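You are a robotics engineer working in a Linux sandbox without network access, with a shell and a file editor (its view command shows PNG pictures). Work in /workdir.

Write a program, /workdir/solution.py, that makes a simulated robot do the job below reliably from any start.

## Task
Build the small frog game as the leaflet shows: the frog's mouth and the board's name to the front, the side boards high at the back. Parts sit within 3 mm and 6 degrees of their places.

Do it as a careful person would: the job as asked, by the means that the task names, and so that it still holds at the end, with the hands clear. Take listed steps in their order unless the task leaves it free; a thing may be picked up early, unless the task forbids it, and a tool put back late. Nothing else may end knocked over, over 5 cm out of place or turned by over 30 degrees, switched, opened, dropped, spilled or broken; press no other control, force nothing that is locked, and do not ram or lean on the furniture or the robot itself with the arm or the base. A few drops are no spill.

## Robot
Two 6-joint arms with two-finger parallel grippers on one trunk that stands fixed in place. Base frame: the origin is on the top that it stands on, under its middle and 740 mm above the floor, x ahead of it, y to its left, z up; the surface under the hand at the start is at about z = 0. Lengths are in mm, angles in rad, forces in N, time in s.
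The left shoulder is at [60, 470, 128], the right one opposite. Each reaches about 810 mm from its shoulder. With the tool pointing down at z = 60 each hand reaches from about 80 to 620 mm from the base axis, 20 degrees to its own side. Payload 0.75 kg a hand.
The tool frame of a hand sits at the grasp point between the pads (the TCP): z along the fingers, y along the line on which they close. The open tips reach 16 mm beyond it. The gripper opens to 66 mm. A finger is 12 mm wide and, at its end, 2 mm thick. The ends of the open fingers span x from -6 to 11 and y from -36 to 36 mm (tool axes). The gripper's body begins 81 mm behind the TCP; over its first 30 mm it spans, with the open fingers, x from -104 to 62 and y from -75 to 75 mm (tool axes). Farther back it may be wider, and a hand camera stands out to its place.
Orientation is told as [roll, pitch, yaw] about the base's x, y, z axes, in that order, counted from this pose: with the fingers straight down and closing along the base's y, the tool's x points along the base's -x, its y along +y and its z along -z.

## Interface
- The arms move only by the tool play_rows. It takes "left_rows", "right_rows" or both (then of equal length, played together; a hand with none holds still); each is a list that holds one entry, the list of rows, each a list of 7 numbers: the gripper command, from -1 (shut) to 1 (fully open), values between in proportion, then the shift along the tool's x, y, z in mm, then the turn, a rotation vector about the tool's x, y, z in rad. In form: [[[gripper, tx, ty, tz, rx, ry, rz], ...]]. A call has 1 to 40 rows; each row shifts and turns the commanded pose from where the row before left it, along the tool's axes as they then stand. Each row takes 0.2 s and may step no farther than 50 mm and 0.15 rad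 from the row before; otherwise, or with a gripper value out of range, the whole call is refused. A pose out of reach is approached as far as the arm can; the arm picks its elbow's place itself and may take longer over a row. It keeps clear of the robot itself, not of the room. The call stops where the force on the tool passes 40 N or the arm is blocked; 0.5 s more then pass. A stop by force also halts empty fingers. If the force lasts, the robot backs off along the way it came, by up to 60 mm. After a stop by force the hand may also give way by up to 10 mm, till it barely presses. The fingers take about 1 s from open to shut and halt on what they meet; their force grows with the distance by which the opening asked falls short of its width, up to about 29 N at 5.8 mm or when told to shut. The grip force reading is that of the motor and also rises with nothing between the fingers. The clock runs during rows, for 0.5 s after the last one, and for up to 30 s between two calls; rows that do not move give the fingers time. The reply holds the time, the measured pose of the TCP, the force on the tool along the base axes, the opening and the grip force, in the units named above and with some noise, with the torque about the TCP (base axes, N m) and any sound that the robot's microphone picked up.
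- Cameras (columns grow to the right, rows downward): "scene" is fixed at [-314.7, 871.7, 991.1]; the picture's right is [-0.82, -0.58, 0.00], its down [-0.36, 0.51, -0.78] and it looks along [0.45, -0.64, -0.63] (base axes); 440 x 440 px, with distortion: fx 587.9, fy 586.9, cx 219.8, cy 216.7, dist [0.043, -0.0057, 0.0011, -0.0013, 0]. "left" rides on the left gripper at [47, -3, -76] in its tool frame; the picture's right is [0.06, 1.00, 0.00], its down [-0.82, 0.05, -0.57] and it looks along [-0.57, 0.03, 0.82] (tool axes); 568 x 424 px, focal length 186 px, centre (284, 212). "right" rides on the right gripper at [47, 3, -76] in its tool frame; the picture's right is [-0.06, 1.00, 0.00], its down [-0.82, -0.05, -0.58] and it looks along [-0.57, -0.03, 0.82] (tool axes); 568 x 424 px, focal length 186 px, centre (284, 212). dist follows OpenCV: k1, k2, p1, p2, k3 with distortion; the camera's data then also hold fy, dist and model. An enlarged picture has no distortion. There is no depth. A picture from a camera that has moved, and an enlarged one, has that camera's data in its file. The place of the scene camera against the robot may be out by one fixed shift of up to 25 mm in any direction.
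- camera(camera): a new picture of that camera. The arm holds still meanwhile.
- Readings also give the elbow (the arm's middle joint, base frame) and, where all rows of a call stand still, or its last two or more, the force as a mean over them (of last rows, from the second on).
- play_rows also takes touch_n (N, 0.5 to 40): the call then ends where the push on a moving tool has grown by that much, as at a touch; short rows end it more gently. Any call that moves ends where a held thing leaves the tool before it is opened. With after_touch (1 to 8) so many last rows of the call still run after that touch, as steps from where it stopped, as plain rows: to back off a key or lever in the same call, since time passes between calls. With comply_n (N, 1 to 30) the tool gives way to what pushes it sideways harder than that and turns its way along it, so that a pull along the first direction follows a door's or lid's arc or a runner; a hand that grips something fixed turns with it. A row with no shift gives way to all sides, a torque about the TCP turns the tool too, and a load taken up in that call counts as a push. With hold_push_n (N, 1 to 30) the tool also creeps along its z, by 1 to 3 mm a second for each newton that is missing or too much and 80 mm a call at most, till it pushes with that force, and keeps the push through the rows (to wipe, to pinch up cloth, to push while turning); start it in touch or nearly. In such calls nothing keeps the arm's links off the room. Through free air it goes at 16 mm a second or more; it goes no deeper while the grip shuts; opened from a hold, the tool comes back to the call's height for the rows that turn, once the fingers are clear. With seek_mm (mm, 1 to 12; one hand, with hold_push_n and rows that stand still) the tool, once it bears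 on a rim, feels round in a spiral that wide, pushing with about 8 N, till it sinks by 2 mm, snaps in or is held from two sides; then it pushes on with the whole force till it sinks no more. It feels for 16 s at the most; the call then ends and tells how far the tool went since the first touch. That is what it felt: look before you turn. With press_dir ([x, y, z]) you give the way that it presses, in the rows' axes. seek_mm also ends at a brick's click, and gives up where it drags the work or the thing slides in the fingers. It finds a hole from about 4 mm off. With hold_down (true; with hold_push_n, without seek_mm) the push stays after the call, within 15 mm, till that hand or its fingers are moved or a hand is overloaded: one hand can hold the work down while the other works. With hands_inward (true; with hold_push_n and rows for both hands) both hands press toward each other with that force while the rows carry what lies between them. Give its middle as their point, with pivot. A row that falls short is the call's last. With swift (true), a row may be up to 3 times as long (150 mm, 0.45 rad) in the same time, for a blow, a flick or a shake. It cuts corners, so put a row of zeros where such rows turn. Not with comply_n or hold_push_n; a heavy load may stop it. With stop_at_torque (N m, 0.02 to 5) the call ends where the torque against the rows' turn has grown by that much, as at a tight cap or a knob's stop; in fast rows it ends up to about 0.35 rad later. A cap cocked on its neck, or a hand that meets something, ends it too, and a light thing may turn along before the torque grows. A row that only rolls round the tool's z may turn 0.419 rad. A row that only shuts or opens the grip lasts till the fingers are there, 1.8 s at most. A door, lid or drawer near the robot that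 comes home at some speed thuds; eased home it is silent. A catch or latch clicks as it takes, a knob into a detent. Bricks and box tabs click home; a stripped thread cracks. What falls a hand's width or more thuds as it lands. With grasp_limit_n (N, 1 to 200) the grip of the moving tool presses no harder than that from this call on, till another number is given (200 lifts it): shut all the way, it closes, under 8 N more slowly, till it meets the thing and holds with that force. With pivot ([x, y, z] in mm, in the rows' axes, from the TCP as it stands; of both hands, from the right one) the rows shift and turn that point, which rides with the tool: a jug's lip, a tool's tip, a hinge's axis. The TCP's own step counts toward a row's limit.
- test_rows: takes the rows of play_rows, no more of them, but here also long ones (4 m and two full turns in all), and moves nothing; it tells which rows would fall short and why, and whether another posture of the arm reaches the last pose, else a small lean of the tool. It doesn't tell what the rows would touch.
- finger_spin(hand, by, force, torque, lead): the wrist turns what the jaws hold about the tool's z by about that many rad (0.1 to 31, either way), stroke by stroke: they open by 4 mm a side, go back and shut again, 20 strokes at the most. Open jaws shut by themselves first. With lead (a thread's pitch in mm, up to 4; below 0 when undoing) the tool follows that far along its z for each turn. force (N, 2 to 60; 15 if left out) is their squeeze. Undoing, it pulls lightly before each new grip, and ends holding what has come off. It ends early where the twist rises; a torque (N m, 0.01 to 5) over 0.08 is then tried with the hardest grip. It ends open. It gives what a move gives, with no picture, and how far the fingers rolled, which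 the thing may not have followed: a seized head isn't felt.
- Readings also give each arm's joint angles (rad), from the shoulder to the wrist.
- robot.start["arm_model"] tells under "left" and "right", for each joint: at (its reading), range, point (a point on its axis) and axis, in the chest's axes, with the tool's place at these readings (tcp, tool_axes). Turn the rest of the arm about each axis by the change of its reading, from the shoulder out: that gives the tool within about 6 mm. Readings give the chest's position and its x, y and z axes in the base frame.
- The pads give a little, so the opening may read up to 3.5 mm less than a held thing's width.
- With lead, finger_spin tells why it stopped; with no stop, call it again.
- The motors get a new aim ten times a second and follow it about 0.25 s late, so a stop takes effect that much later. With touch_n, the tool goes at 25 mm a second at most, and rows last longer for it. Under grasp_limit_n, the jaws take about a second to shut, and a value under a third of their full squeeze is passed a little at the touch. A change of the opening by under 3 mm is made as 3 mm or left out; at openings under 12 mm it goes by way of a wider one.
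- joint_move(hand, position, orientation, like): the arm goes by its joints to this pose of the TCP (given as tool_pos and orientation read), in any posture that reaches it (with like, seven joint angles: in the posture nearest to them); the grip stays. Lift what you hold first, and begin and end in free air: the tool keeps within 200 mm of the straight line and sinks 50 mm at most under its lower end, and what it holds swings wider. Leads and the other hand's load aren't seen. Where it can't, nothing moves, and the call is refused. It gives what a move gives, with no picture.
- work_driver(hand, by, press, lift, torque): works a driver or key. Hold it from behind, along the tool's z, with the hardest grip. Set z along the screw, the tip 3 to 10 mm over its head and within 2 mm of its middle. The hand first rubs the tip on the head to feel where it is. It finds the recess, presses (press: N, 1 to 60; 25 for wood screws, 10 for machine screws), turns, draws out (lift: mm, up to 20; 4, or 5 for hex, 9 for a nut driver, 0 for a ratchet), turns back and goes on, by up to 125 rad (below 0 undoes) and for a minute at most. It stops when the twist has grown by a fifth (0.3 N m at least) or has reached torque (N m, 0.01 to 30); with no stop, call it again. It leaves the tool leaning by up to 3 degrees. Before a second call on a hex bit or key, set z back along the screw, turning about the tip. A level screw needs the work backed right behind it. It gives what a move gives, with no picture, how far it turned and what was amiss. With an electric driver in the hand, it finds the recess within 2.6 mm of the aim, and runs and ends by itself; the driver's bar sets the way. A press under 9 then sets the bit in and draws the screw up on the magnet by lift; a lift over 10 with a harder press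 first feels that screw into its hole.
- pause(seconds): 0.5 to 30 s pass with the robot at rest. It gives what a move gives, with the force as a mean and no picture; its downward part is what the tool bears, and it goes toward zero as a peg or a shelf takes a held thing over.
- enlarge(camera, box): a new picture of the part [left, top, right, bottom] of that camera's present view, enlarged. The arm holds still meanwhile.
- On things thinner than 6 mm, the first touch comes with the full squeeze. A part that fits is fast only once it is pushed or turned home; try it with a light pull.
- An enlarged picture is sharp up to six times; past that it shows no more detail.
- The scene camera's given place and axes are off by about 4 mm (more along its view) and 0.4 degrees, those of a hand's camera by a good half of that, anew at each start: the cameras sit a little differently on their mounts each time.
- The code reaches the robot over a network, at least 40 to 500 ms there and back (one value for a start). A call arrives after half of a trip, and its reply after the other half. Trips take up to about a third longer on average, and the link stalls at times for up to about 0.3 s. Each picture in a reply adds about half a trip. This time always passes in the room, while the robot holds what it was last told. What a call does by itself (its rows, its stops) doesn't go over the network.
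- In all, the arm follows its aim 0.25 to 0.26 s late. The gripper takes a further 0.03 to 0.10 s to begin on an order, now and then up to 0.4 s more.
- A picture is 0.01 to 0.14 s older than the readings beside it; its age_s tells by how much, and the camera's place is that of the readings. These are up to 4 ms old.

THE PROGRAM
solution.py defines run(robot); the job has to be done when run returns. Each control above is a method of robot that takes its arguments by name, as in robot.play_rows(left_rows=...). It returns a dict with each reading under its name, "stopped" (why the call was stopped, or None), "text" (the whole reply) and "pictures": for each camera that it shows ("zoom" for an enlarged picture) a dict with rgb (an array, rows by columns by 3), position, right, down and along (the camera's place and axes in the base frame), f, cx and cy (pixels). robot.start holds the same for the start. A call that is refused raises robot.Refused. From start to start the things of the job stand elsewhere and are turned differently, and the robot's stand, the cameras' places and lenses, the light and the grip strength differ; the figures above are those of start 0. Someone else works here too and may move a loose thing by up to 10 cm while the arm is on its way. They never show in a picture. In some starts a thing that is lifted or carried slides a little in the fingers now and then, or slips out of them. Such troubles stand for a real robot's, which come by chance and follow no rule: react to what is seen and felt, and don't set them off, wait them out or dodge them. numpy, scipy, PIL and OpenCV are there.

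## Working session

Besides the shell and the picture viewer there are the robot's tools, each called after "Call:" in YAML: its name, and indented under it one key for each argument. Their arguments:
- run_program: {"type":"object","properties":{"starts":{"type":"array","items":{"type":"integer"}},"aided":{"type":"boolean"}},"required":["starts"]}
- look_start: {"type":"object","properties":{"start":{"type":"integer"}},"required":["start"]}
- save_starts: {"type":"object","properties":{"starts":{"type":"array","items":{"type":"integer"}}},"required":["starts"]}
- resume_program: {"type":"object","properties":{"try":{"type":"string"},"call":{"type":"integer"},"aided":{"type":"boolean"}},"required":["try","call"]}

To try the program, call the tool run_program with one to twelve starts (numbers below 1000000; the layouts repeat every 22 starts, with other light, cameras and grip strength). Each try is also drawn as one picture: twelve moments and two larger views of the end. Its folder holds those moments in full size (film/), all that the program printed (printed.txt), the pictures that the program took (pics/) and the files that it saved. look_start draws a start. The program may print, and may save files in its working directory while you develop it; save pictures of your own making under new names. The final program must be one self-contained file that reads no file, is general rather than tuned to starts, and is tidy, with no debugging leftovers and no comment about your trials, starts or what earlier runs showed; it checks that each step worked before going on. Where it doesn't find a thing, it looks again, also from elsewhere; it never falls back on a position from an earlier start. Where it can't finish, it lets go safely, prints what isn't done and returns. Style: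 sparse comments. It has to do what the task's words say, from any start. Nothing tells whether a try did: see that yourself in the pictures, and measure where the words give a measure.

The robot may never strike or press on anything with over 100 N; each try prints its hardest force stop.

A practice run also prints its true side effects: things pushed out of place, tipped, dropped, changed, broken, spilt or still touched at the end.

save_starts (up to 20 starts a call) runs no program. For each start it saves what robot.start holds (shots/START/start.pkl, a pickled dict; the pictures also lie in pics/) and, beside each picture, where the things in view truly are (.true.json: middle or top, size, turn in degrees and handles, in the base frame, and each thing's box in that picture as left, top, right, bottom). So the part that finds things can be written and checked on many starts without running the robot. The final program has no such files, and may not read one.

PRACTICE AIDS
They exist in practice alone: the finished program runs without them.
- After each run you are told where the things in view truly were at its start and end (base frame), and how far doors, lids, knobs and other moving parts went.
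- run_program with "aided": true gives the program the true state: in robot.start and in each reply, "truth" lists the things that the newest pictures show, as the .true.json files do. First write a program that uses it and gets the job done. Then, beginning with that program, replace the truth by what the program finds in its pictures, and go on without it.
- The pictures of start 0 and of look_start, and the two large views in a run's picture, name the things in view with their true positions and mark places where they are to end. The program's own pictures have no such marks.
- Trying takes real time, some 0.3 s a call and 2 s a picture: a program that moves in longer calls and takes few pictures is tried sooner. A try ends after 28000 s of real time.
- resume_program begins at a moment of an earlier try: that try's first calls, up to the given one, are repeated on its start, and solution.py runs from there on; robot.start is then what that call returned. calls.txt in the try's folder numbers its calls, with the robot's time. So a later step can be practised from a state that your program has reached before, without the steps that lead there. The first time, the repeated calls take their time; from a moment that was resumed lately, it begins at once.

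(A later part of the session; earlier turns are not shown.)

```bash
cd /workdir && cat src/h_survey.py src/i_work.py
```

```text
# ------------------------------------------------------------------ survey

SPOTS = block(range(0, 700, 60), range(-540, 541, 60), (20,))
TILE = [142, 0, 426, 212]
LOW_THINGS = Shape([block((-100, 900), (-700, 700), (0, 125))], spacing=200)
FAR_THINGS = Shape([block((520, 900), (-330, 330), (0, 280))], spacing=200)


def sweep(view, others, kind, xs, ys, z, yaws, doubt):
    guesses = [flat(x, y, z, yaw) for x in xs for y in ys for yaw in yaws]
    return search([view], kind.shape, guesses, doubt, [others], 36, keep=12, grain=3)


class Surveyor(Watcher):
    """Finds things whose places aren't known."""

    def __init__(self, robot):
        super().__init__(robot)
        self.lost, self.vain_scans, self.falls = None, 0, False

    def lose(self, part):
        self.lost, self.falls = part.T[:3, 3], True
        part.local = part.carrier = part.seat = None

    def floor(self, points):
        """The height of what lies under these points: the box's top or the table."""
        return BOX_TOP * (np.abs(apply(inverse(self.box.T), points)[..., :2]) < (160, 135)).all(axis=-1)

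    def missing(self, kind=None):
        return [t for t in self.things if t.local is None and kind in (None, t.kind)]

    def overlook(self, arm, target, distance, wish, subject=None):
        if self.load(arm):
            return False
        partner = self.partner(arm)
        if np.linalg.norm((partner.T[:3, 3] - target)[:2]) < 400:
            self.rest(partner)
        return self.visit(arm, self.viewpoint(arm, np.array(target, float), distance, wish, subject))

    def find_box(self):
        for x, arm in itertools.product((260, 380, 180), self.arms):
            if self.overlook(arm, (x, 0, 90), 340, lambda R: 3 * (1 + R[2, 2]) + R[0, 0]):
                view, others, doubt = arm.look(), [arm.in_view()], spread(60, 60, 15, 0.05, 0.05, 0.2)
                T = sweep(view, others, BOX, range(160, 461, 60), range(-120, 181, 60), BOX_TOP,
                          np.arange(48) * np.pi / 24, doubt).T
                fit = search([view], BOX.shape, [T, T @ HALF_TURN], doubt, [others], 15, grain=1.5)
                if fit.share > 0.6 and fit.count > 250:
                    self.box.put_box(fit.T)
                    if self.sight_box(arm):
                        return
        raise Trouble("the box isn't found")

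    def find_leaflet(self, views, others):
        doubt, fits = spread(60, 60, 1, 0.003, 0.003, 0.2), []
        rough = [view.coarse(np.array([600, 0, 100]), 3) for view in views]
        for view, hiding in zip(views, others):
            T = sweep(view, hiding, LEAFLET, range(520, 761, 60), range(-120, 241, 60), 0,
                      np.arange(-120, -59, 7.5) * DEG, doubt).T
            fits.append(refine(rough, LEAFLET.shape, T, doubt, others, (8, 6, 4, 3, 2), T))
        fit = max(fits, key=lambda f: f.merit, default=Fit(None))
        if fit.share > 0.5:
            self.things.append(Thing(LEAFLET, fit.T))
            self.unseen.pop()

    def survey(self):
        self.unseen = [(LOW_THINGS, np.eye(4)), (FAR_THINGS, np.eye(4))]
        for arm in self.arms:
            self.rest(arm)
        self.find_box()
        self.find_leaflet(*zip(*(sighting for arm in self.arms for sighting in self.calibrate(arm))))
        self.lost = self.box.T[:3, 3]

    def patches(self, view, others, tint, size):
        """The pixels round which this tint gathers where no known thing is, the strongest first."""
        box = self.box.T
        cover = view.silhouette(MARKS, box)
        for shape, T, _ in others:
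            outline = cv2.dilate(view.silhouette(shape, T), np.ones((9, 9)))
            cover |= outline & ~cv2.erode(view.silhouette(BOX.shape, box), np.ones((7, 7))) if shape is BOX.bulk else outline
        like = cv2.resize(view.likeness(tint) * (cover == 0), None, fx=0.25, fy=0.25, interpolation=cv2.INTER_AREA)
        like = cv2.GaussianBlur(like, (0, 0), size * view.f / view.T[2, 3] / 4, borderType=cv2.BORDER_CONSTANT)
        peaks = np.argwhere((like >= cv2.dilate(like, np.ones((7, 7)))) & (like > 0.14))
        return [p[::-1] * 4 + 1.5 for p in sorted(peaks, key=lambda p: -like[tuple(p)])[:8]]

    def identify(self, view, others, kind, pixel):
        """The best fit of a part round this pixel, on the box's top or on the table."""
        fits, board = [], kind in BOARDS
        for rest in kind.rests if self.falls or self.vain_scans else kind.rests[:1]:
            upright, middle = lean_of(rest) < 0.3, apply(rest, kind.shape.middle)
            floor = self.floor(view.onto(pixel, BOX_TOP + middle[2])) or 6 * (board and upright)
            x, y, _ = view.onto(pixel, floor + middle[2])
            if not (-70 < x < 760 and abs(y) < 580):
                continue
            yaws = np.arange(0, 360 / (kind.turns if upright else 1), 7.5 if board else 15) * DEG
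            guesses = [flat(x, y, floor, yaw) @ shifted(rest, dx * kind.shape.radius * EX - middle * (1, 1, 0))
                       for yaw in yaws for dx in ((0, 0.5, -0.5) if kind.shape.radius > 50 else (0,))]
            fits.append(search([view.of_kind(kind)], kind.shape, guesses, resting(rest), [others],
                               40 if board else 20, keep=15 if board else 8, grain=1.5 if board else 0.7))
        return max(fits, key=lambda f: f.merit, default=Fit(np.eye(4)))

    def admit(self, view, others, kind, fit):
        """Takes a fit for a missing part if it's good, in full view and in a free place."""
        T, holders = fit.T, [t for t in self.things if t.kind is HOLDER]
        upper = kind.bulk.skin[apply(T, kind.bulk.skin)[:, 2] >= apply(T, kind.shape.middle)[2]]
        if (not self.missing(kind) or fit.share < (0.8 if kind in BOARDS else 0.66) or fit.count < 100
                or view.fill(kind, T, others) < 0.45 or view.sees(apply(T, upper), others).mean() < 0.85):
            return False
        if Room([(t.kind.bulk, t.T) for t in self.known(*holders)]).clearance(kind.shape, T, table=False) < -4:
            return False
        T = lettered(view, T, others) if kind is NAME else T
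        if T is None or kind is SIDE and not shows_face(view, T):
            return False
        self.missing(kind)[0].put(T, self.box if apply(T, kind.shape.middle)[2] > BOX_TOP else None)
        if kind in BOARDS and lean_of(T) < 0.3 and T[2, 3] < 20:
            self.things.append(Thing(HOLDER, flat(T[0, 3], T[1, 3], 0, yaw_of(T))))
        return True

    def discover(self, arm, view):
        """Finds the missing parts in a picture; returns the poses of what is worth a closer look."""
        for part in self.known():
            if part.kind.tint and part.seat is None and part.carrier not in self.arms:
                others = self.blockers(part, arm)
                if view.sees(apply(part.T, part.kind.bulk.skin), others).mean() > 0.7 and view.fill(part.kind, part.T, others) < 0.15:
                    part.local = part.carrier = None
        leads = []
        for kinds in ([SIDE], [FROG, NAME], [POST, WHEEL], [STAND, BRIDGE]):
            tried = []
            while any(self.missing(kind) for kind in kinds):
                others = self.blockers(None, arm)
                fresh = [p for p in self.patches(view, others, kinds[0].tint, 14)
                         if all(np.linalg.norm(p - q) > 18 for q in tried)]
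                if not fresh or len(tried) > 10:
                    break
                tried.append(fresh[0])
                fits = [(self.identify(view, others, kind, fresh[0]), kind) for kind in kinds
                        if kind is not NAME or self.missing(NAME)]
                fit, kind = max(fits, key=lambda f: f[0].merit * view.fill(f[1], f[0].T, others) ** 0.5)
                if not self.admit(view, others, kind, fit) and fit.count > 40 and (
                        fit.share * view.fill(kind, fit.T, others) > (0.2 if self.vain_scans else 0.27)):
                    leads.append((fit.merit, kind, fit.T))
        return leads

    def close_look(self, kind, T, slant, subject=None):
        """Takes a camera over a part, tilted about the part's x; returns the arm, or None."""
        target = apply(T, kind.shape.middle)
        along = unit(T[:3, 0] * (1, 1, 0)) if abs(T[2, 0]) < 0.9 else EX
        sight = turn(along * slant) @ -EZ

        def wish(R):
            return 12 * (1 - R @ AIM @ sight) + 3 * (kind in BOARDS) * (1 - abs(R[:, 1] @ along))

        for arm in sorted(self.arms, key=lambda arm: np.linalg.norm(target - arm.shoulder)):
            if self.overlook(arm, target, 280 if kind in BOARDS else 200, wish, subject):
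                return arm
        return None

    def scan(self):
        """Looks over the table, outward from where something was lost, till nothing is missing."""
        sight = unit(np.array([(0, 0, -1), (0.3, 0.15, -1), (-0.2, -0.3, -1)][self.vain_scans % 3]))
        todo = SPOTS[np.argsort(np.linalg.norm((SPOTS - self.lost)[:, :2], axis=1))]
        todo = todo[Room(self.fixed + [(t.kind.bulk, t.T) for t in self.known() if t.kind is LEAFLET]).distance(todo) > 15]
        todo[:, 2] += self.floor(todo)
        leads, followed = [], []

        def visits(kind, T):
            return sum(k is kind and near(T, F, 35, np.pi) for k, F in followed)

        while self.missing():
            leads = [(merit, kind, T) for merit, kind, T in leads if self.missing(kind) and visits(kind, T) < 2
                     and not any(near(T, t.T, 22, np.pi) for t in self.known() if t.kind.tint)]
            if leads and len(followed) < 20:
                leads.sort(key=lambda lead: lead[0])
                _, kind, T = leads.pop()
                arm = self.close_look(kind, T, 0.35 * (-1) ** len(followed))
                followed.append((kind, T))
            elif len(todo):
                spot, todo = todo[0], todo[1:]
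                arm = self.nearest(spot)
                arm = arm if self.overlook(arm, spot, 300, lambda R: 6 * (1 - R @ AIM @ sight)) else None
            else:
                self.lost, self.vain_scans = None, self.vain_scans + 1
                raise Trouble("not found: " + ", ".join(t.kind.name for t in self.missing()))
            if arm:
                view = arm.look(TILE)
                leads += self.discover(arm, view)
                todo = todo[~view.sees(todo, self.blockers(None, arm, 4), border=40)]
        self.lost, self.vain_scans = None, 0

# -------------------------------------------------------------------- work

PATIENCE = 14


def holding(arm, width):
    return 0.35 * width < arm.width < width + 4


class Builder(Surveyor):
    """Takes the parts to their seats."""

    def __init__(self, robot):
        super().__init__(robot)
        self.surveyed, self.box_lost, self.aim = False, False, None
        self.inspected, self.squared = [], []

    def close_on(self, arm, T):
        """Shuts the fingers at the tool pose T; returns by how much the hand is off it."""
        if not arm.reaches(T):
            raise Trouble("that grasp is too near the robot")
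        before = backed(T, 45)
        arm.line(before)
        arm.settle(before, 2, tries=3)
        arm.follow(line(before, T, 6))
        if arm.settle(T, 1.5, tries=4) > 3.5:
            raise Trouble("the hand doesn't get round the part")
        off = difference(arm.T, T)
        arm.grip(0)
        return off

    def take(self, arm, part, grasp):
        off = self.close_on(arm, part.T @ grasp.T) * (1, 0, 1, 0, 1, 0)
        if not holding(arm, grasp.width):
            self.let_go(arm, grasp.opening)
            raise Trouble(f"the {part.kind.name} was missed")
        part.carrier, part.local, part.grasp = arm, step(off) @ inverse(grasp.T), grasp

    def let_go(self, arm, opening, relax=True):
        if relax:
            arm.relax()
        arm.grip(min(opening, FULL_OPEN))
        arm.friction.unsettle(0.005)
        arm.line(backed(arm.T, APPROACH), 8)

    def pick(self, part, route):
        arm, grasp, planned = route.arm, route.grasp, part.T
        self.aim = arm, planned @ grasp.T
        self.rest(self.partner(arm))
        arm.opening = grasp.opening
        self.travel(arm, backed(planned @ grasp.T, APPROACH))
        if part.carrier is self.box:
            self.sight_box(arm)
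        if not self.sight_standing(arm, part):
            self.lose(part)
            raise Trouble(f"the {part.kind.name} isn't where it was")
        room = self.room(part)
        if not near(part.T, planned, 25, 0.3) or self.strain(arm, room, part.T @ grasp.T, grasp.opening, 30, False) == np.inf:
            raise Trouble(f"the {part.kind.name} has moved")
        self.take(arm, part, grasp)
        arm.friction.unsettle(0.008)
        rise = next((h for h in (80, 55) if self.strain(arm, room, arm.T, part.width, h, False) < np.inf), 30)
        arm.line(shifted(arm.T, rise * (part.T[:3, 2] if part.kind in BOARDS else EZ)), 8)

    def hand_over(self, board, route):
        giver, taker, grasp = route.arm, route.taker.arm, route.taker.grasp
        self.aim = giver, route.goal @ inverse(board.local)
        self.rest(taker)
        self.travel(*self.aim)
        self.face(taker, board)
        if not self.sight_held(taker, board):
            raise Trouble("the board isn't seen in the hand")
        T = board.T @ grasp.T
        if (self.strain(taker, self.room(board), T, grasp.opening, 0, False) == np.inf
                or min(self.clearance(taker, Room(giver.bodies()), backed(T, d), 30) for d in (0, APPROACH)) < 12):
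            raise Trouble("the board has shifted in the hand")
        self.aim = taker, T
        taker.opening = grasp.opening
        self.travel(taker, backed(T, APPROACH))
        self.take(taker, board, grasp)
        self.let_go(giver, grasp.opening)
        self.rest(giver)

    def lower(self, arm, part, goal, depth, watcher=None):
        """Lowers the part onto its goal, circling lightly where it catches; tells whether it went all the way."""
        centre, lever = np.zeros(2), 4 * max(part.kind.ends[1, 0], 60)

        def tool(height, x=0.0, y=0.0, yaw=0.0):
            return goal @ flat(centre[0] + x, centre[1] + y, height, yaw) @ inverse(part.local)

        arm.follow(line(arm.T, tool(depth + 3), 4))
        arm.settle(tool(depth + 3), 1, apply(part.local, part.kind.ends), tries=2)
        last, rounds = depth + 3, [(3, 0), (4, 1.5), (5, 3), (6, 4), (7, 4), (5, 4.5), (8, 4.5)]
        for stage in [*np.arange(depth - 7, 1, -12), -4]:
            arm.follow(line(tool(last), tool(stage), 3), free=False)
            while (off := difference(goal, part.T))[2] > max(stage, 0) + (2.5 if last > depth else 4):
                if not rounds:
                    return False
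                centre -= 0.6 * np.clip(off[:2], -3, 3)
                (radius, push), angles = rounds.pop(0), np.arange(1, 25) * np.pi / 4
                height = max(stage, off[2] - 8) - push
                arm.follow([tool(height, r * np.cos(a), r * np.sin(a), r * np.sin(0.6 * a) / lever)
                            for a, r in zip(angles, radius * np.sin(angles / 6))], free=False)
            if watcher and stage == depth - 19 and self.tipped(watcher, part):
                return False
            last = stage
        return True

    def place(self, part, route):
        arm, kind, seating = route.arm, part.kind, route.seat is not None
        depth = kind.depth * seating
        seat = inverse(self.box.T) @ route.goal
        on_box = route.goal[2, 3] > BOX_TOP - 1

        def hover(height):
            return shifted(self.box.T @ seat, height * EZ) @ inverse(part.local)

        self.aim = arm, hover(0)
        watcher = self.partner(arm) if kind in BOARDS else arm
        self.rest(self.partner(arm))
        self.travel(arm, hover(depth + HOVER))
        self.box.nudge_box()
        if watcher is not arm:
            self.face(watcher, part)
            self.sight_box(watcher)
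        for looks in range(4):
            if on_box and not self.sight_box(arm):
                self.box_lost = True
                raise Trouble("the box isn't where it was")
            if not self.sight_held(watcher, part) and seating:
                raise Trouble(f"the {kind.name} isn't seen in the hand")
            if looks and near(arm.T, hover(depth + 10), 9, 0.05):
                break
            if not near(arm.T, hover(depth + 10), 70, 0.15) or self.strain(
                    arm, self.room(part), hover(0), part.width + 12, depth + 10, False) == np.inf:
                self.aim = None
                raise Trouble(f"the {kind.name} has shifted in the hand")
            arm.settle(hover(depth + 10), 2, tries=2)
        if not arm.reaches(hover(0)):
            raise Trouble("that place is too near the robot")
        try:
            down = self.lower(arm, part, self.box.T @ seat, depth, None if watcher is arm else watcher)
        except Stopped:
            down = False
        if not down:
            rise = route.goal[2, 3] + depth + 10 - apply(part.T, kind.bulk.corners)[:, 2].min()
            arm.follow(line(arm.T, shifted(arm.T, rise * EZ), 5), free=False)
            raise Trouble(f"the {kind.name} won't go in")
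        part.put(self.box.T @ seat, self.box if on_box else None)
        part.seat = route.seat
        self.let_go(arm, part.width + 12)
        if seating:
            self.trim(part, 3, watcher)

    def trim(self, part, tries, arm=None):
        """Checks a seated part and turns it straight, till it is or that many tries have gone on it."""
        while abs(angle := self.inspect(part, arm)) > 5 * DEG and self.squared.count(part) < tries:
            self.squared.append(part)
            arm = self.square(part, angle)

    def inspect(self, part, arm=None):
        """Looks, from up to three sides, whether the part is on its seat, and tells how far it's turned there."""
        kind, middle, fits = part.kind, pose(p=part.kind.shape.middle), []
        for slant in (None, 0.4, -0.4)[arm is None:]:
            arm = arm if slant is None else self.close_look(kind, part.T, slant, part)
            if arm and self.sight_box(arm):
                rounds = [[part.turned(a) for a in ((0, 0.15, -0.15) if kind.play.any() else (0,))],
                          [shifted(part.T, z * EZ) for z in np.arange(4, kind.depth + 4, 6)]]
                fits.append(self.sight([arm], part, [(r, GROOVED if kind in BOARDS else SEATED) for r in rounds], 12))
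                off = difference(part.T @ middle, fits[-1].T @ middle)
                seen = fits[-1].share > (0.35 if kind in BOARDS else 0.5)
                if seen and near(step(off * (1, 1, 1, *(1 - kind.play))), np.eye(4), 6, 6 * DEG):
                    return off[3:] @ kind.play
        if len(fits) < 2:
            return 0.0
        fit = max(fits, key=lambda f: f.merit)
        if fit.share > 0.55:
            part.put(fit.T, self.box)
            part.seat = None
        else:
            self.lose(part)
        raise Trouble(f"the {kind.name} doesn't sit right")

    def square(self, part, angle):
        """Turns a part straight on its seat; an axle is left against the side of its slot, where it can't roll."""
        kind = part.kind
        route = cheapest(self.holds(kind.twists, part.turned(angle), self.room(part), 0, False, True))
        if route is None:
            raise Trouble(f"no way to turn the {kind.name} straight")
        arm, grasp = route.arm, route.grasp
        self.aim = arm, route.goal @ grasp.T
        self.rest(self.partner(arm))
        arm.opening = grasp.width + 12
        self.travel(arm, backed(route.goal @ grasp.T, APPROACH))
        if self.sight_box(arm):
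            self.close_on(arm, part.turned(angle) @ grasp.T)
            side = np.sign(angle) * np.cross(part.T[:3, :3] @ kind.play, EZ)
            rolls = np.linalg.norm(side) > 0.5
            straight = shifted(part.turned(2.5 * DEG * np.sign(angle) * rolls), 3 * side)
            arm.line(straight @ inverse(part.turned(angle)) @ arm.T, 2, free=False)
            self.let_go(arm, grasp.width + 12, relax=not rolls)
        return arm

    def free_seats(self):
        steps = [(kind, [s for s in seats if not any(t.seat is s for t in self.things)]) for kind, seats in STEPS]
        return [(kind, seats) for kind, seats in steps if seats]

    def advance(self):
        """Does the next thing that is due; tells whether the job is done."""
        due, unchecked = self.free_seats(), [t for t in self.things if t.seat is not None and t not in self.inspected]
        if not self.surveyed:
            self.survey()
            self.surveyed = True
        elif self.box_lost:
            self.find_box()
            self.box_lost = False
        elif self.lost is not None:
            self.scan()
        elif due:
            kind, seats = due[0]
            if not any(t.kind is kind and t.seat is None for t in self.known()):
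                self.lost = self.box.T[:3, 3]
                return False
            self.unseen = [item for item in self.unseen if item[0] is not LOW_THINGS]
            route, part = self.next_move(kind, seats)
            if part.carrier not in self.arms:
                self.pick(part, route)
            (self.hand_over if route.taker else self.place)(part, route)
        else:
            for part in sorted(unchecked, key=lambda t: t.kind is WHEEL):
                self.trim(part, 6)
                self.inspected.append(part)
            for arm in self.arms:
                self.rest(arm)
            return True
        return False

    def recover(self):
        """Notes what has left a hand, and draws an empty hand back from what it's close to."""
        for arm in self.arms:
            part = self.load(arm)
            arm.relax()
            if part and not holding(arm, part.width):
                print(f"the {part.kind.name} has slipped out of the hand")
                self.lose(part)
            if not self.load(arm):
                arm.grip(FULL_OPEN if part else max(arm.opening, min(arm.width + 12, FULL_OPEN)))
                if self.clearance(arm, self.room(), arm.T, arm.width) < 12 and arm.slack(backed(arm.T, 55)) > 0:
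                    arm.line(backed(arm.T, 55), 8)

    def put_down(self, arm):
        part = self.load(arm)
        if part:
            room = self.room(part)
            T = next(T for poses in self.stops(part, room) for T in poses
                     if self.strain(arm, room, T @ inverse(part.local), part.width + 12, HOVER, False) < np.inf)
            self.travel(arm, shifted(T @ inverse(part.local), HOVER * EZ))
            self.lower(arm, part, T, 0)
            part.put(T)
            self.let_go(arm, part.width + 12)
        self.rest(arm)

    def attempt(self, action, *arguments):
        self.aim = None
        try:
            return action(*arguments)
        except (Trouble, StopIteration, self.arms[0].robot.Refused) as trouble:
            print(trouble)
            self.failures += [self.aim] if self.aim else []
            if action != self.recover:
                self.attempt(self.recover)
            return False

    def build(self):
        most, tries = 0, 0
        while tries < PATIENCE and self.vain_scans < 4:
            if self.attempt(self.advance):
                print("the frog game is built")
                return
            seated = sum(t.seat is not None for t in self.things)
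            most, tries = max(most, seated), 0 if seated > most else tries + 1
        for arm in self.arms:
            self.attempt(self.put_down, arm)
        print("not in place:", ", ".join(f"{len(seats)} x {kind.name}" for kind, seats in self.free_seats()) or "unchecked")


def run(robot):
    Builder(robot).build()
```

```bash
cd /workdir && cat dev/build.sh dev/hook.py dev/lib.py dev/resume.py dev/seg.sh dev/sub.py; ls dev runs; df -h /workdir | tail -1
```

```text
#!/bin/bash
# usage: build.sh final | dev | aided
cd /workdir
python - "$@" <<'P'
import sys,glob
mode=sys.argv[1]
s='\n'.join(open(f).read() for f in sorted(glob.glob('src/*.py')))
if mode!='final': s+='\n'+open('dev/truth.py').read()+open('dev/hook.py').read()
if mode=='aided': s+=open('dev/aid.py').read()
for extra in sys.argv[2:]: s+=open(extra).read()
open('solution.py','w').write(s); compile(s,'solution.py','exec'); print(mode,s.count('\n'),'lines')
P

# ---- development hook
import pickle, time, traceback, sys
np.set_printoptions(precision=1, suppress=True, linewidth=200)
LOG = []
class Spy:
    def __init__(s, robot): s.robot, s.start, s.Refused, s.n, s.truth, s.last, s.pics = robot, robot.start, robot.Refused, 0, robot.start.get('truth'), robot.start, 0
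    def __getattr__(s, name):
        f = getattr(s.robot, name)
        def call(**k):
            r = f(**k); s.n += 1; s.pics += name in ('camera', 'enlarge')
            if r.get('truth') and name in ('camera', 'enlarge'): s.truth = r['truth']
            if name == 'play_rows': s.last = r
            if r.get('stopped'): say('STOP', r['stopped'], r.get('left_tool_pos'), r.get('right_tool_pos'), r.get('left_grip_width'), r.get('right_grip_width'))
            return r
        return call
SPY = None; W = None
OUT = open('log.txt', 'w')
def say(*a): print(f'[{SPY.n}]', *a, file=OUT, flush=True)
def f6(d): return f'{np.round(d[:3],1)} {np.round(d[3:]/DEG,1)}'
def true_near(kind, T):
    if not SPY.truth: return None
    c = [U @ flat(0, 0, 0, 2*np.pi*k/kind.turns) for K, U in truth_things(SPY.truth) if K is kind for k in range(kind.turns)]
    return min(c, key=lambda U: np.linalg.norm(difference(T, U) * [1,1,1,30,30,30]), default=None)
NAMES = {id(k.shape): k for k in (BOX, FROG, STAND, WHEEL, BRIDGE, POST, NAME, SIDE, HOLDER, LEAFLET)}
_search = search
def search(views, shape, guesses, doubt, others, reach, **k):
    fit = _search(views, shape, guesses, doubt, others, reach, **k); kind = NAMES[id(shape)]
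    caller = sys._getframe(1).f_code.co_name
    if caller == 'sight': caller = sys._getframe(2).f_code.co_name
    if caller == 'identify' or kind is LEAFLET: return fit
    U = true_near(kind, fit.T) if fit.share > .3 else None
    say(f'  #{len(LOG)} {caller} {kind.name} share {fit.share:.2f} n {fit.count} moved', f6(difference(guesses[0], fit.T)), '' if U is None else '| vs truth ' + f6(difference(U, fit.T)))
    LOG.append(dict(tag=caller, kind=kind.name, views=[pack(v, o) for v, o in zip(views, others)], fit=fit.T, share=fit.share, guesses=guesses, doubt=doubt, reach=reach, kw=k, truth=SPY.truth, call=SPY.n))
    return fit
def pack(v, others):
    if not hasattr(v, 'png'): v.png = cv2.imencode('.png', v.rgb)[1]
    return dict(png=v.png, f=v.f, centre=v.centre, T=v.T, others=[(s.solids, T, m) for s, T, m in others])
def wrap(cls, name, after=None, before=None):
    f = getattr(cls, name)
    def g(s, *a, **k):
        if before: before(s, *a, **k)
        r = f(s, *a, **k)
        if after: after(s, r, *a, **k)
        return r
    setattr(cls, name, g)
def tilt(T): return round(np.arccos(-T[2, 2]) / DEG)
wrap(Planner, 'next_move', lambda s, r, *a: say('PLAN', r[1].kind.name, r[0].arm.side, 'from', r[1].T[:3, 3], 'to', r[0].goal[:3, 3], 'tilt', tilt(r[1].T @ r[0].grasp.T), 'cost %.1f' % r[0].cost, 'handover' if r[0].taker else 'stop' if r[0].seat is None else '', 't %.0f' % SPY.last['time']))
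wrap(Watcher, 'travel', lambda s, r, arm, goal: say(' travel', arm.side, goal[:3, 3], 'off', f6(difference(goal, arm.T))))
wrap(Calibration, 'update', lambda s, r, *a: r or say('  box sighting REJECTED'))
wrap(Arm, 'grip', lambda s, r, o: say(' grip', s.side, o, '->', s.width))
wrap(Arm, 'settle', lambda s, r, T, tol, *a, **k: say('  settle %.1f/%.1f' % (r, tol)))
_follow = Arm.follow
def follow(s, poses, free=True):
    _follow(s, poses, free)
    fr = sys._getframe(1)
    if fr.f_code.co_name == 'lower' and not free:
        say('  circle' if len(poses) == 24 else '  lower', fr.f_locals['stage'], 'at', f6(difference(fr.f_locals['goal'], fr.f_locals['part'].T)), 'F', np.array(SPY.last[s.side + '_wrist_force']), 'w', s.width)
Arm.follow = follow
wrap(Builder, 'lower', lambda s, r, *a: r or say('  BLOCKED'))
STATES = {}
SEATS = [s for _, ss in STEPS for s in ss]
def dump_state(W):
    who = lambda c: None if c is None else 'box' if c is W.box else W.arms.index(c)
    st = {k: v for k, v in W.arms[0].robot.start.items() if k not in ('pictures', 'text', 'truth')}
    st['pictures'] = {c: {k: v for k, v in p.items() if k != 'rgb'} for c, p in W.arms[0].robot.start['pictures'].items()}
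    return pickle.dumps(dict(start=st, place=W.box.place, cov=W.box.cov, extra={k: v for k, v in vars(W).items() if k not in ('arms', 'box', 'things', 'views', 'survey', 'unseen', 'fixed', 'robot', 'body', 'failures', 'aim', 'inspected', 'squared')},
        arms=[dict(error=a.error, fs=a.friction.state, fc=a.friction.cov, opening=a.opening, read=a.read, width=a.width, command=a.command) for a in W.arms],
        things=[(t.kind.name, t.local, who(t.carrier), next((i for i, s in enumerate(SEATS) if s is t.seat), None), t.grasp and vars(t.grasp)) for t in W.things]))
def load_state(robot, blob):
    global SPY, W
    d = pickle.loads(blob); SPY = Spy(robot); SPY.start = d['start']
    for p in SPY.start['pictures'].values(): p['rgb'] = np.zeros((424, 568, 3), np.uint8)
    SPY.last = {**d['start'], **robot.start}
    W = Builder(SPY); W.box.place, W.box.cov = d['place'], d['cov']; vars(W).update(d['extra']); W.things = []
    for a, s in zip(W.arms, d['arms']):
        a.friction.state, a.friction.cov = s.pop('fs'), s.pop('fc'); vars(a).update(s)
    for name, local, who, seat, width in d['things']:
        t = Thing(next(k for k in NAMES.values() if k.name == name)); t.local = local; t.grasp = Grasp(**width) if isinstance(width, dict) else Grasp(None, width, width + 12) if width else None
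        t.carrier = None if who is None else W.box if who == 'box' else W.arms[who]; t.seat = None if seat is None else SEATS[seat]; W.things.append(t)
def remember(*a, **k): STATES[SPY.n] = dump_state(W)
wrap(Planner, 'next_move', before=remember)
wrap(Builder, 'place', before=remember)
wrap(Builder, 'recover', before=lambda s: (say('TROUBLE', sys.exc_info()[1], 't %.0f' % SPY.last['time']), remember()))
wrap(Surveyor, 'scan', before=lambda s: (say('SCAN', s.lost, [t.kind.name for t in s.missing()]), remember()))
def log_tile(s, arm, view):
    LOG.append(dict(tag='tile', kind=None, views=[pack(view, s.blockers(None, arm))], share=0, truth=SPY.truth, call=SPY.n, side=arm.side, box=s.box.T, known=[(t.kind.name, t.T) for t in s.known()]))
    say(f'  #{len(LOG)-1} tile', arm.side, view.T[:3, 3], [(t['name'], t['centre'], t['yaw'], t['tilt']) for t in SPY.truth or [] if t['tilt'] > 3])
wrap(Surveyor, 'discover', before=log_tile)
def log_admit(s, r, view, others, kind, fit):
    U = true_near(kind, fit.T)
    if r or fit.share > .5 and fit.count > 40: say('   ', 'ADMIT' if r else 'lead', kind.name, 'share %.2f n %d fill %.2f' % (fit.share, fit.count, view.fill(kind, fit.T, others)), fit.T[:3, 3], '' if U is None else '| vs truth ' + f6(difference(U, fit.T)))
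wrap(Surveyor, 'admit', log_admit)
wrap(Surveyor, 'find_leaflet', lambda s, r, *a: say('LEAFLET', [t.T[:3, 3] if true_near(LEAFLET, t.T) is None else f6(difference(true_near(LEAFLET, t.T), t.T)) for t in s.known() if t.kind is LEAFLET]))
wrap(Builder, 'square', before=lambda s, p, a: (say('SQUARE', p.kind.name), remember()))
wrap(Builder, 'inspect', lambda s, r, p, *a: say(' inspected', p.kind.name, 'turned %.1f' % (r / DEG), [(t['centre'], t['yaw'], t['tilt']) for t in SPY.truth or [] if t['name'].endswith(p.kind.name) and np.linalg.norm(t['centre'][:2] - p.T[:2, 3]) < 30]))
RESUME = None
def main(W): W.build()
def run(robot):
    global SPY, W
    t0 = time.time()
    if RESUME: load_state(robot, RESUME[1]); SPY.n = RESUME[0]
    else: SPY = Spy(robot); W = Builder(SPY)
    try: main(W)
    except Exception: print(traceback.format_exc()[-400:]); say(traceback.format_exc())
    finally:
        say('END', [(t['name'], t['centre'], t['yaw'], t['tilt']) for t in SPY.truth or []])
        pickle.dump(LOG, open('log.pkl', 'wb')); pickle.dump(STATES, open('states.pkl', 'wb')); print('calls', SPY.n, 'pics', SPY.pics, 'real %.0f cpu %.0f' % (time.time() - t0, time.process_time()))
        for a in W.arms: say(a.side, np.round(a.error * 1e3, 0), np.round(a.friction.state.T * 1e3, 1))
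import glob,pickle,sys,json,time
for _f in sorted(glob.glob('/workdir/src/[a-x]_*.py')): exec(compile(open(_f).read(),_f,'exec'))
sys.path.insert(0,'/workdir/dev')
from sheet import sheet
np.set_printoptions(precision=2,suppress=True,linewidth=200)
KINDS={k.name:k for k in (BOX,FROG,STAND,WHEEL,BRIDGE,POST,NAME,SIDE,HOLDER,LEAFLET)}
def draw(view,items,others=(),s=2,gamma=1.):
    im=cv2.resize(view.rgb,None,fx=s,fy=s,interpolation=cv2.INTER_CUBIC)
    if gamma!=1: im=(255*(im/255.)**gamma).astype(np.uint8)
    for shape,T in items:
        i=visible_edges(view,shape,T,others)
        if not len(i): continue
        uv,al,n=edge_frames(view,shape,T,i); off,tr=find_edges(view,uv,al,n,2,shape.pale)
        for p,o,t in zip(uv,off,tr):
            cv2.circle(im,tuple(np.round(((p+.5)*s-.5)*8).astype(int)),8,(0,255,255) if abs(o)<1.2 and t>.2 else (255,0,255),-1,cv2.LINE_AA,3)
    return im
def crop(view,shape,T,im,s=2,pad=15):
    uv=np.clip(view.project(apply(T,shape.corners)),0,view.size); a=np.maximum(uv.min(0)-pad,0); b=np.minimum(uv.max(0)+pad,view.size)
    a,b=(a*s).astype(int),(b*s).astype(int); return im[a[1]:b[1],a[0]:b[0]]
def outline(im,view,shape,T,s=2,col=(255,255,0)):
    m=cv2.resize(view.silhouette(shape,T),None,fx=s,fy=s,interpolation=cv2.INTER_NEAREST)
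    cv2.drawContours(im,cv2.findContours(m,cv2.RETR_LIST,cv2.CHAIN_APPROX_NONE)[0],-1,col,1)
from scipy.spatial import cKDTree
def fitdims(build,P,free,data,rounds=5,reach=3,verbose=True,sig=[30,30,30,.2,.2,.2],ps=3.):
    """data: list of [views,T,others]"""
    for it in range(rounds):
        S=build(P); key=lambda s:np.hstack([s.P,s.n1+s.n2,np.abs(s.tangent)]); D=[]
        for k in free:
            S2=build({**P,k:P[k]+.01}); d,j=cKDTree(key(S2)).query(key(S)); D.append(np.where(d[:,None]<.1,(S2.P[j]-S.P)/.01,0))
        D=np.array(D); H=np.eye(len(free))/ps**2; g=np.zeros(len(free)); sh=[]
        for d in data:
            f=refine(d[0],S,d[1],spread(*sig),[d[2]]*len(d[0]),(reach,2),d[1]); d[1]=T=f.T; sh.append(f.share)
            Hh=np.zeros((6+len(free),)*2); Hh[:6,:6]=np.diag(1/np.array(sig)**2); gg=np.zeros(6+len(free))
            for v in d[0]:
                i=visible_edges(v,S,T,d[2])
                if not len(i): continue
                uv,al,n=edge_frames(v,S,T,i); e,tr=find_edges(v,uv,al,n,reach); C=inverse(v.T)@T; Q=apply(C,S.P[i]); xy=Q[:,:2]/Q[:,2:]
                pull=np.column_stack([n,-np.sum(n*xy,1)])*v.f/Q[:,2:]@C[:3,:3]
                J=np.hstack([pull,np.cross(S.P[i],pull),np.einsum('knj,nj->nk',D[:,i],pull)]); w=tr/(1+(e/(reach*.4))**2/2)**2
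                Hh+=J.T@(J*w[:,None]); gg+=J.T@(w*e)
            K=Hh[6:,:6]@np.linalg.inv(Hh[:6,:6]); H+=Hh[6:,6:]-K@Hh[:6,6:]; g+=gg[6:]-K@gg[:6]
        dx=np.linalg.solve(H,g)
        for k,x in zip(free,dx): P[k]+=float(np.clip(x,-1.5,1.5))
    sd=np.sqrt(np.diag(np.linalg.inv(H)))
    if verbose: print('share',np.round(np.percentile(sh,[0,50,100]),2),' '.join(f'{k}={P[k]:.2f}({s:.2f})' for k,s in zip(free,sd)))
    return build(P)
ALL=pickle.load(open('/workdir/dev/truth.pkl','rb'))
exec(open('/workdir/dev/truth.py').read())
def fitto(i,w,h): k=min(w/i.shape[1],h/i.shape[0]); return cv2.resize(i,None,fx=k,fy=k,interpolation=cv2.INTER_AREA)
def fitsheet(data,S,name='a.png',cols=3,size=500,gamma=.7):
    sheet([fitto(crop(d[0][0],S,d[1],draw(d[0][0],[(S,d[1])],d[2],gamma=gamma)),size,size*.75) for d in data],name,cols)
class FakeRobot:
    def __init__(s,n): s.start=pickle.load(open(f'/workdir/shots/{n}/start.pkl','rb'))
def runlog(run):
    L=pickle.load(open(sorted(glob.glob(f'/workdir/runs/{run}*/log.pkl'),key=len)[0],'rb'))
    return L
_SH={}
def unpack(e):
    v=View(cv2.imdecode(e['png'],1),e['f'],e['centre'],e['T'])
    oth=[]
    for solids,T,m in e['others']:
        key=np.vstack(solids).round(2).tobytes()
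        if key not in _SH: _SH[key]=Shape(solids,spacing=30)
        oth.append((_SH[key],T,m))
    return v,oth
def entry(e):
    vs=[unpack(x) for x in e['views']]
    return [v for v,_ in vs],KINDS.get(e['kind']),[o for _,o in vs]
def show(run,ids,name='a.png',cols=2,s=1.3,gamma=.75,cropped=False):
    L=runlog(run); ims=[]
    for i in ids:
        vs,k,oths=entry(L[i])
        for v,oth in zip(vs,oths):
            im=draw(v,[(k.shape,L[i]['fit'])] if k else [],oth,s=s,gamma=gamma)
            if cropped: im=fitto(crop(v,k.shape,L[i]['fit'],im,s=s,pad=25),500,400)
            im=np.ascontiguousarray(im); cv2.putText(im,f"{i} {L[i]['share']:.2f}",(4,16),0,.55,(255,255,255),2); ims.append(im)
    sheet(ims,name,cols)
def state(run,n):
    d=pickle.loads(pickle.load(open(sorted(glob.glob(f'/workdir/runs/{run}*/states.pkl'),key=len)[0],'rb'))[n])
    class R: start=d['start']; Refused=ValueError
    for p in R.start['pictures'].values(): p['rgb']=np.zeros((424,568,3),np.uint8)
    W=Builder(R); W.box.place,W.box.cov=d['place'],d['cov']; vars(W).update(d['extra']); W.things=[]
    SEATS=[s for _,ss in STEPS for s in ss]
    for a,s in zip(W.arms,d['arms']):
        a.friction.state,a.friction.cov=s.pop('fs'),s.pop('fc'); vars(a).update(s)
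    for name,local,who,seat,width in d['things']:
        t=Thing(KINDS[name]); t.local=local; t.grasp=Grasp(**width) if isinstance(width,dict) else Grasp(None,width,width+12) if width else None
        t.carrier=None if who is None else W.box if who=='box' else W.arms[who]; t.seat=None if seat is None else SEATS[seat]; W.things.append(t)
    return W
def tilt(T): return round(np.arccos(-T[2,2])/DEG)
import sys,pickle,glob,zlib,base64
S=pickle.load(open(sorted(glob.glob(f'/workdir/runs/{sys.argv[1]}*/states.pkl'),key=len)[0],'rb'))
if len(sys.argv)<3: print(sorted(S)); sys.exit()
n=int(sys.argv[2])
open('/workdir/dev/_state.py','w').write(f"\nimport zlib,base64\nRESUME=({n},zlib.decompress(base64.b64decode({base64.b64encode(zlib.compress(S[n]))!r})))\n")
#!/bin/bash
# seg.sh RUN FROM TO : log lines between these calls
awk -v a=$2 -v b=$3 '{n=substr($1,2,length($1)-2)+0} n>=a && n<=b' /workdir/runs/$1/log.txt | sed -E 's/ +/ /g; s/\[ /[/g; s/ \]/]/g' | cut -c1-${4:-170}
def sub(p,*pairs):
    p='/workdir/'+p; s=open(p).read()
    for a,b in pairs:
        assert s.count(a)==1,(p,a,s.count(a))
        s=s.replace(a,b)
    open(p,'w').write(s)
dev:
_state.py
aid.py
base0.py
build.sh
dbg1.py
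dbg2.py
dry.py
ex1.py
hook.py
kin0.py
lib.py
models.py
resume.py
seg.sh
sheet.py
sub.py
t_box.py
truth.pkl
truth.py
x_box.py
x_col.py
x_col2.py
x_creep.py
x_disc.py
x_fric.py
x_hyst.py
x_insert.py
x_near.py
x_scan.py
x_short.py
x_sq.py
x_survey.py

runs:
002_start1
003_start6
004_start6
005_start6
006_start0
006_start7
006_start9
007_start0
008_start0
009_start0
010_start0
011_start0
012_start0
013_start0
014_start0
015_start0
016_start0
017_start1
017_start2
017_start4
018_start2
019_start2
020_start4
021_start0
021_start10
021_start11
021_start14
021_start16
021_start17
021_start19
021_start3
021_start5
021_start7
021_start8
021_start9
022_start14
022_start5
022_start6
023_start6
024_start0
024_start1
024_start10
024_start11
024_start12
024_start13
024_start2
024_start3
024_start4
024_start7
024_start8
024_start9
025_start2
026_start2
027_start0
027_start1
027_start14
027_start15
027_start16
027_start17
027_start19
027_start2
027_start3
027_start4
027_start5
027_start8
028_start0
029_start0
/dev/vda        252G  6.8G   75G   9% /
```

```bash
cd /workdir && for r in runs/027_start*; do echo "== $r"; grep -E "TROUBLE|BLOCKED|SQUARE" $r/log.txt | cut -c1-90 | tr '\n' ';' | cut -c1-900; echo; done
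```

```text
== runs/027_start0
[103]   BLOCKED;[104] TROUBLE the frog won't go in t 288;[132] TROUBLE stopped in row 5 (right hand): the held thing left the tool; the commanded p;[460]   BLOCKED;[461] TROUBLE the side board won't go in t 900;[481]   BLOCKED;[482] TROUBLE the side board won't go in t 928;[504]   BLOCKED;[505] TROUBLE the side board won't go in t 956;[525]   BLOCKED;[526] TROUBLE the side board won't go in t 982;[548]   BLOCKED;[549] TROUBLE the side board won't go in t 1019;[561] TROUBLE the box isn't where it was t 1037;[573] TROUBLE the box isn't where it was t 1076;[585] TROUBLE the box isn't where it was t 1115;[597] TROUBLE the box isn't where it was t 1154;

== runs/027_start1

== runs/027_start14
[84]   BLOCKED;[85] TROUBLE the frog won't go in t 333;[91] TROUBLE the frog has shifted in the hand t 338;[191]   BLOCKED;[192] TROUBLE the paddle wheel won't go in t 562;[213]   BLOCKED;[214] TROUBLE the paddle wheel won't go in t 627;[234]   BLOCKED;[235] TROUBLE the paddle wheel won't go in t 686;[256]   BLOCKED;[257] TROUBLE the paddle wheel won't go in t 751;[278]   BLOCKED;[279] TROUBLE the paddle wheel won't go in t 810;[328] SQUARE paddle wheel;[474] TROUBLE the post has shifted in the hand t 1195;[575]   BLOCKED;[576] TROUBLE the name board won't go in t 1371;[747] SQUARE paddle wheel;[759] SQUARE paddle wheel;[771] SQUARE paddle wheel;[783] SQUARE paddle wheel;[795] SQUARE paddle wheel;

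== runs/027_start15
[150] SQUARE paddle wheel;[379] TROUBLE the side board has moved t 744;[383] TROUBLE no way to bring the side board to its seat t 749;[387] TROUBLE no way to bring the side board to its seat t 754;[391] TROUBLE no way to bring the side board to its seat t 759;[395] TROUBLE no way to bring the side board to its seat t 764;[399] TROUBLE no way to bring the side board to its seat t 768;[403] TROUBLE no way to bring the side board to its seat t 773;[407] TROUBLE no way to bring the side board to its seat t 777;[411] TROUBLE no way to bring the side board to its seat t 782;[415] TROUBLE no way to bring the side board to its seat t 786;[419] TROUBLE no way to bring the side board to its seat t 791;[423] TROUBLE no way to bring the side board to its seat t 795;[427] TROUBLE no way to bring the side board to its seat t 800;[431] TROUBLE no way to bring the side board to its seat t 804;

== runs/027_start16
[144] SQUARE paddle wheel;[157] SQUARE paddle wheel;[169] SQUARE paddle wheel;[471] SQUARE post;[498] SQUARE paddle wheel;[511] SQUARE paddle wheel;[523] SQUARE paddle wheel;

== runs/027_start17
[117] TROUBLE not found: bridge t 466;[219] SQUARE paddle wheel;[231] SQUARE paddle wheel;[242] SQUARE paddle wheel;[405] TROUBLE not found: bridge t 1062;[798] SQUARE paddle wheel;[809] SQUARE paddle wheel;[820] SQUARE paddle wheel;

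== runs/027_start19
[56] TROUBLE stopped in row 15 (right hand): the held thing left the tool; the commanded p;[140] TROUBLE not found: frog t 364;[222] TROUBLE not found: frog t 550;[339] SQUARE paddle wheel;[351] SQUARE paddle wheel;[450] TROUBLE the post has shifted in the hand t 985;[539]   BLOCKED;[540] TROUBLE the post won't go in t 1160;[567] TROUBLE stopped in row 5 (left hand): the held thing left the tool; the commanded po;[653] TROUBLE the side board has moved t 1359;[659] TROUBLE the side board has moved t 1367;[665] TROUBLE the side board has moved t 1381;[762] SQUARE paddle wheel;[775] SQUARE paddle wheel;[786] SQUARE paddle wheel;

== runs/027_start2
[77] TROUBLE the mill stand isn't where it was t 223;[161] SQUARE paddle wheel;[226] TROUBLE stopped in row 11 (right hand): the held thing left the tool; the commanded ;[527] SQUARE paddle wheel;[538] SQUARE paddle wheel;[549] SQUARE paddle wheel;[560] SQUARE paddle wheel;[571] SQUARE paddle wheel;

== runs/027_start3
[170] SQUARE paddle wheel;[183] SQUARE paddle wheel;[413]   BLOCKED;[414] TROUBLE the name board won't go in t 819;[575] SQUARE paddle wheel;[587] SQUARE paddle wheel;[598] SQUARE paddle wheel;

== runs/027_start4
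[179] SQUARE paddle wheel;[194] SQUARE paddle wheel;[207] SQUARE paddle wheel;[383] TROUBLE stopped in row 7 (right hand): the held thing left the tool; the commanded p;[458] TROUBLE not found: post t 1055;[558] TROUBLE not found: post t 1240;[637] TROUBLE not found: post t 1409;[722] TROUBLE not found: post t 1581;

== runs/027_start5
[63] TROUBLE the frog isn't where it was t 317;[150] SQUARE paddle wheel;[161] SQUARE paddle wheel;[172] SQUARE paddle wheel;[210] TROUBLE no way to bring the bridge to its seat t 548;[214] TROUBLE no way to bring the bridge to its seat t 553;[218] TROUBLE no way to bring the bridge to its seat t 558;[222] TROUBLE no way to bring the bridge to its seat t 563;[226] TROUBLE no way to bring the bridge to its seat t 568;[230] TROUBLE no way to bring the bridge to its seat t 572;[234] TROUBLE no way to bring the bridge to its seat t 577;[238] TROUBLE no way to bring the bridge to its seat t 582;[242] TROUBLE no way to bring the bridge to its seat t 586;[246] TROUBLE no way to bring the bridge to its seat t 591;[250] TROUBLE no way to bring the bridge to its seat t 596;[254] TROUBLE no way to bring the bridge to its seat t 600;[258] TROUBLE no way to bring the bridge to its seat t 605;[262] TR

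== runs/027_start8
[129]   BLOCKED;[130] TROUBLE the frog won't go in t 438;[199] SQUARE paddle wheel;[391] TROUBLE the left arm fell short t 901;[555] SQUARE paddle wheel;
```

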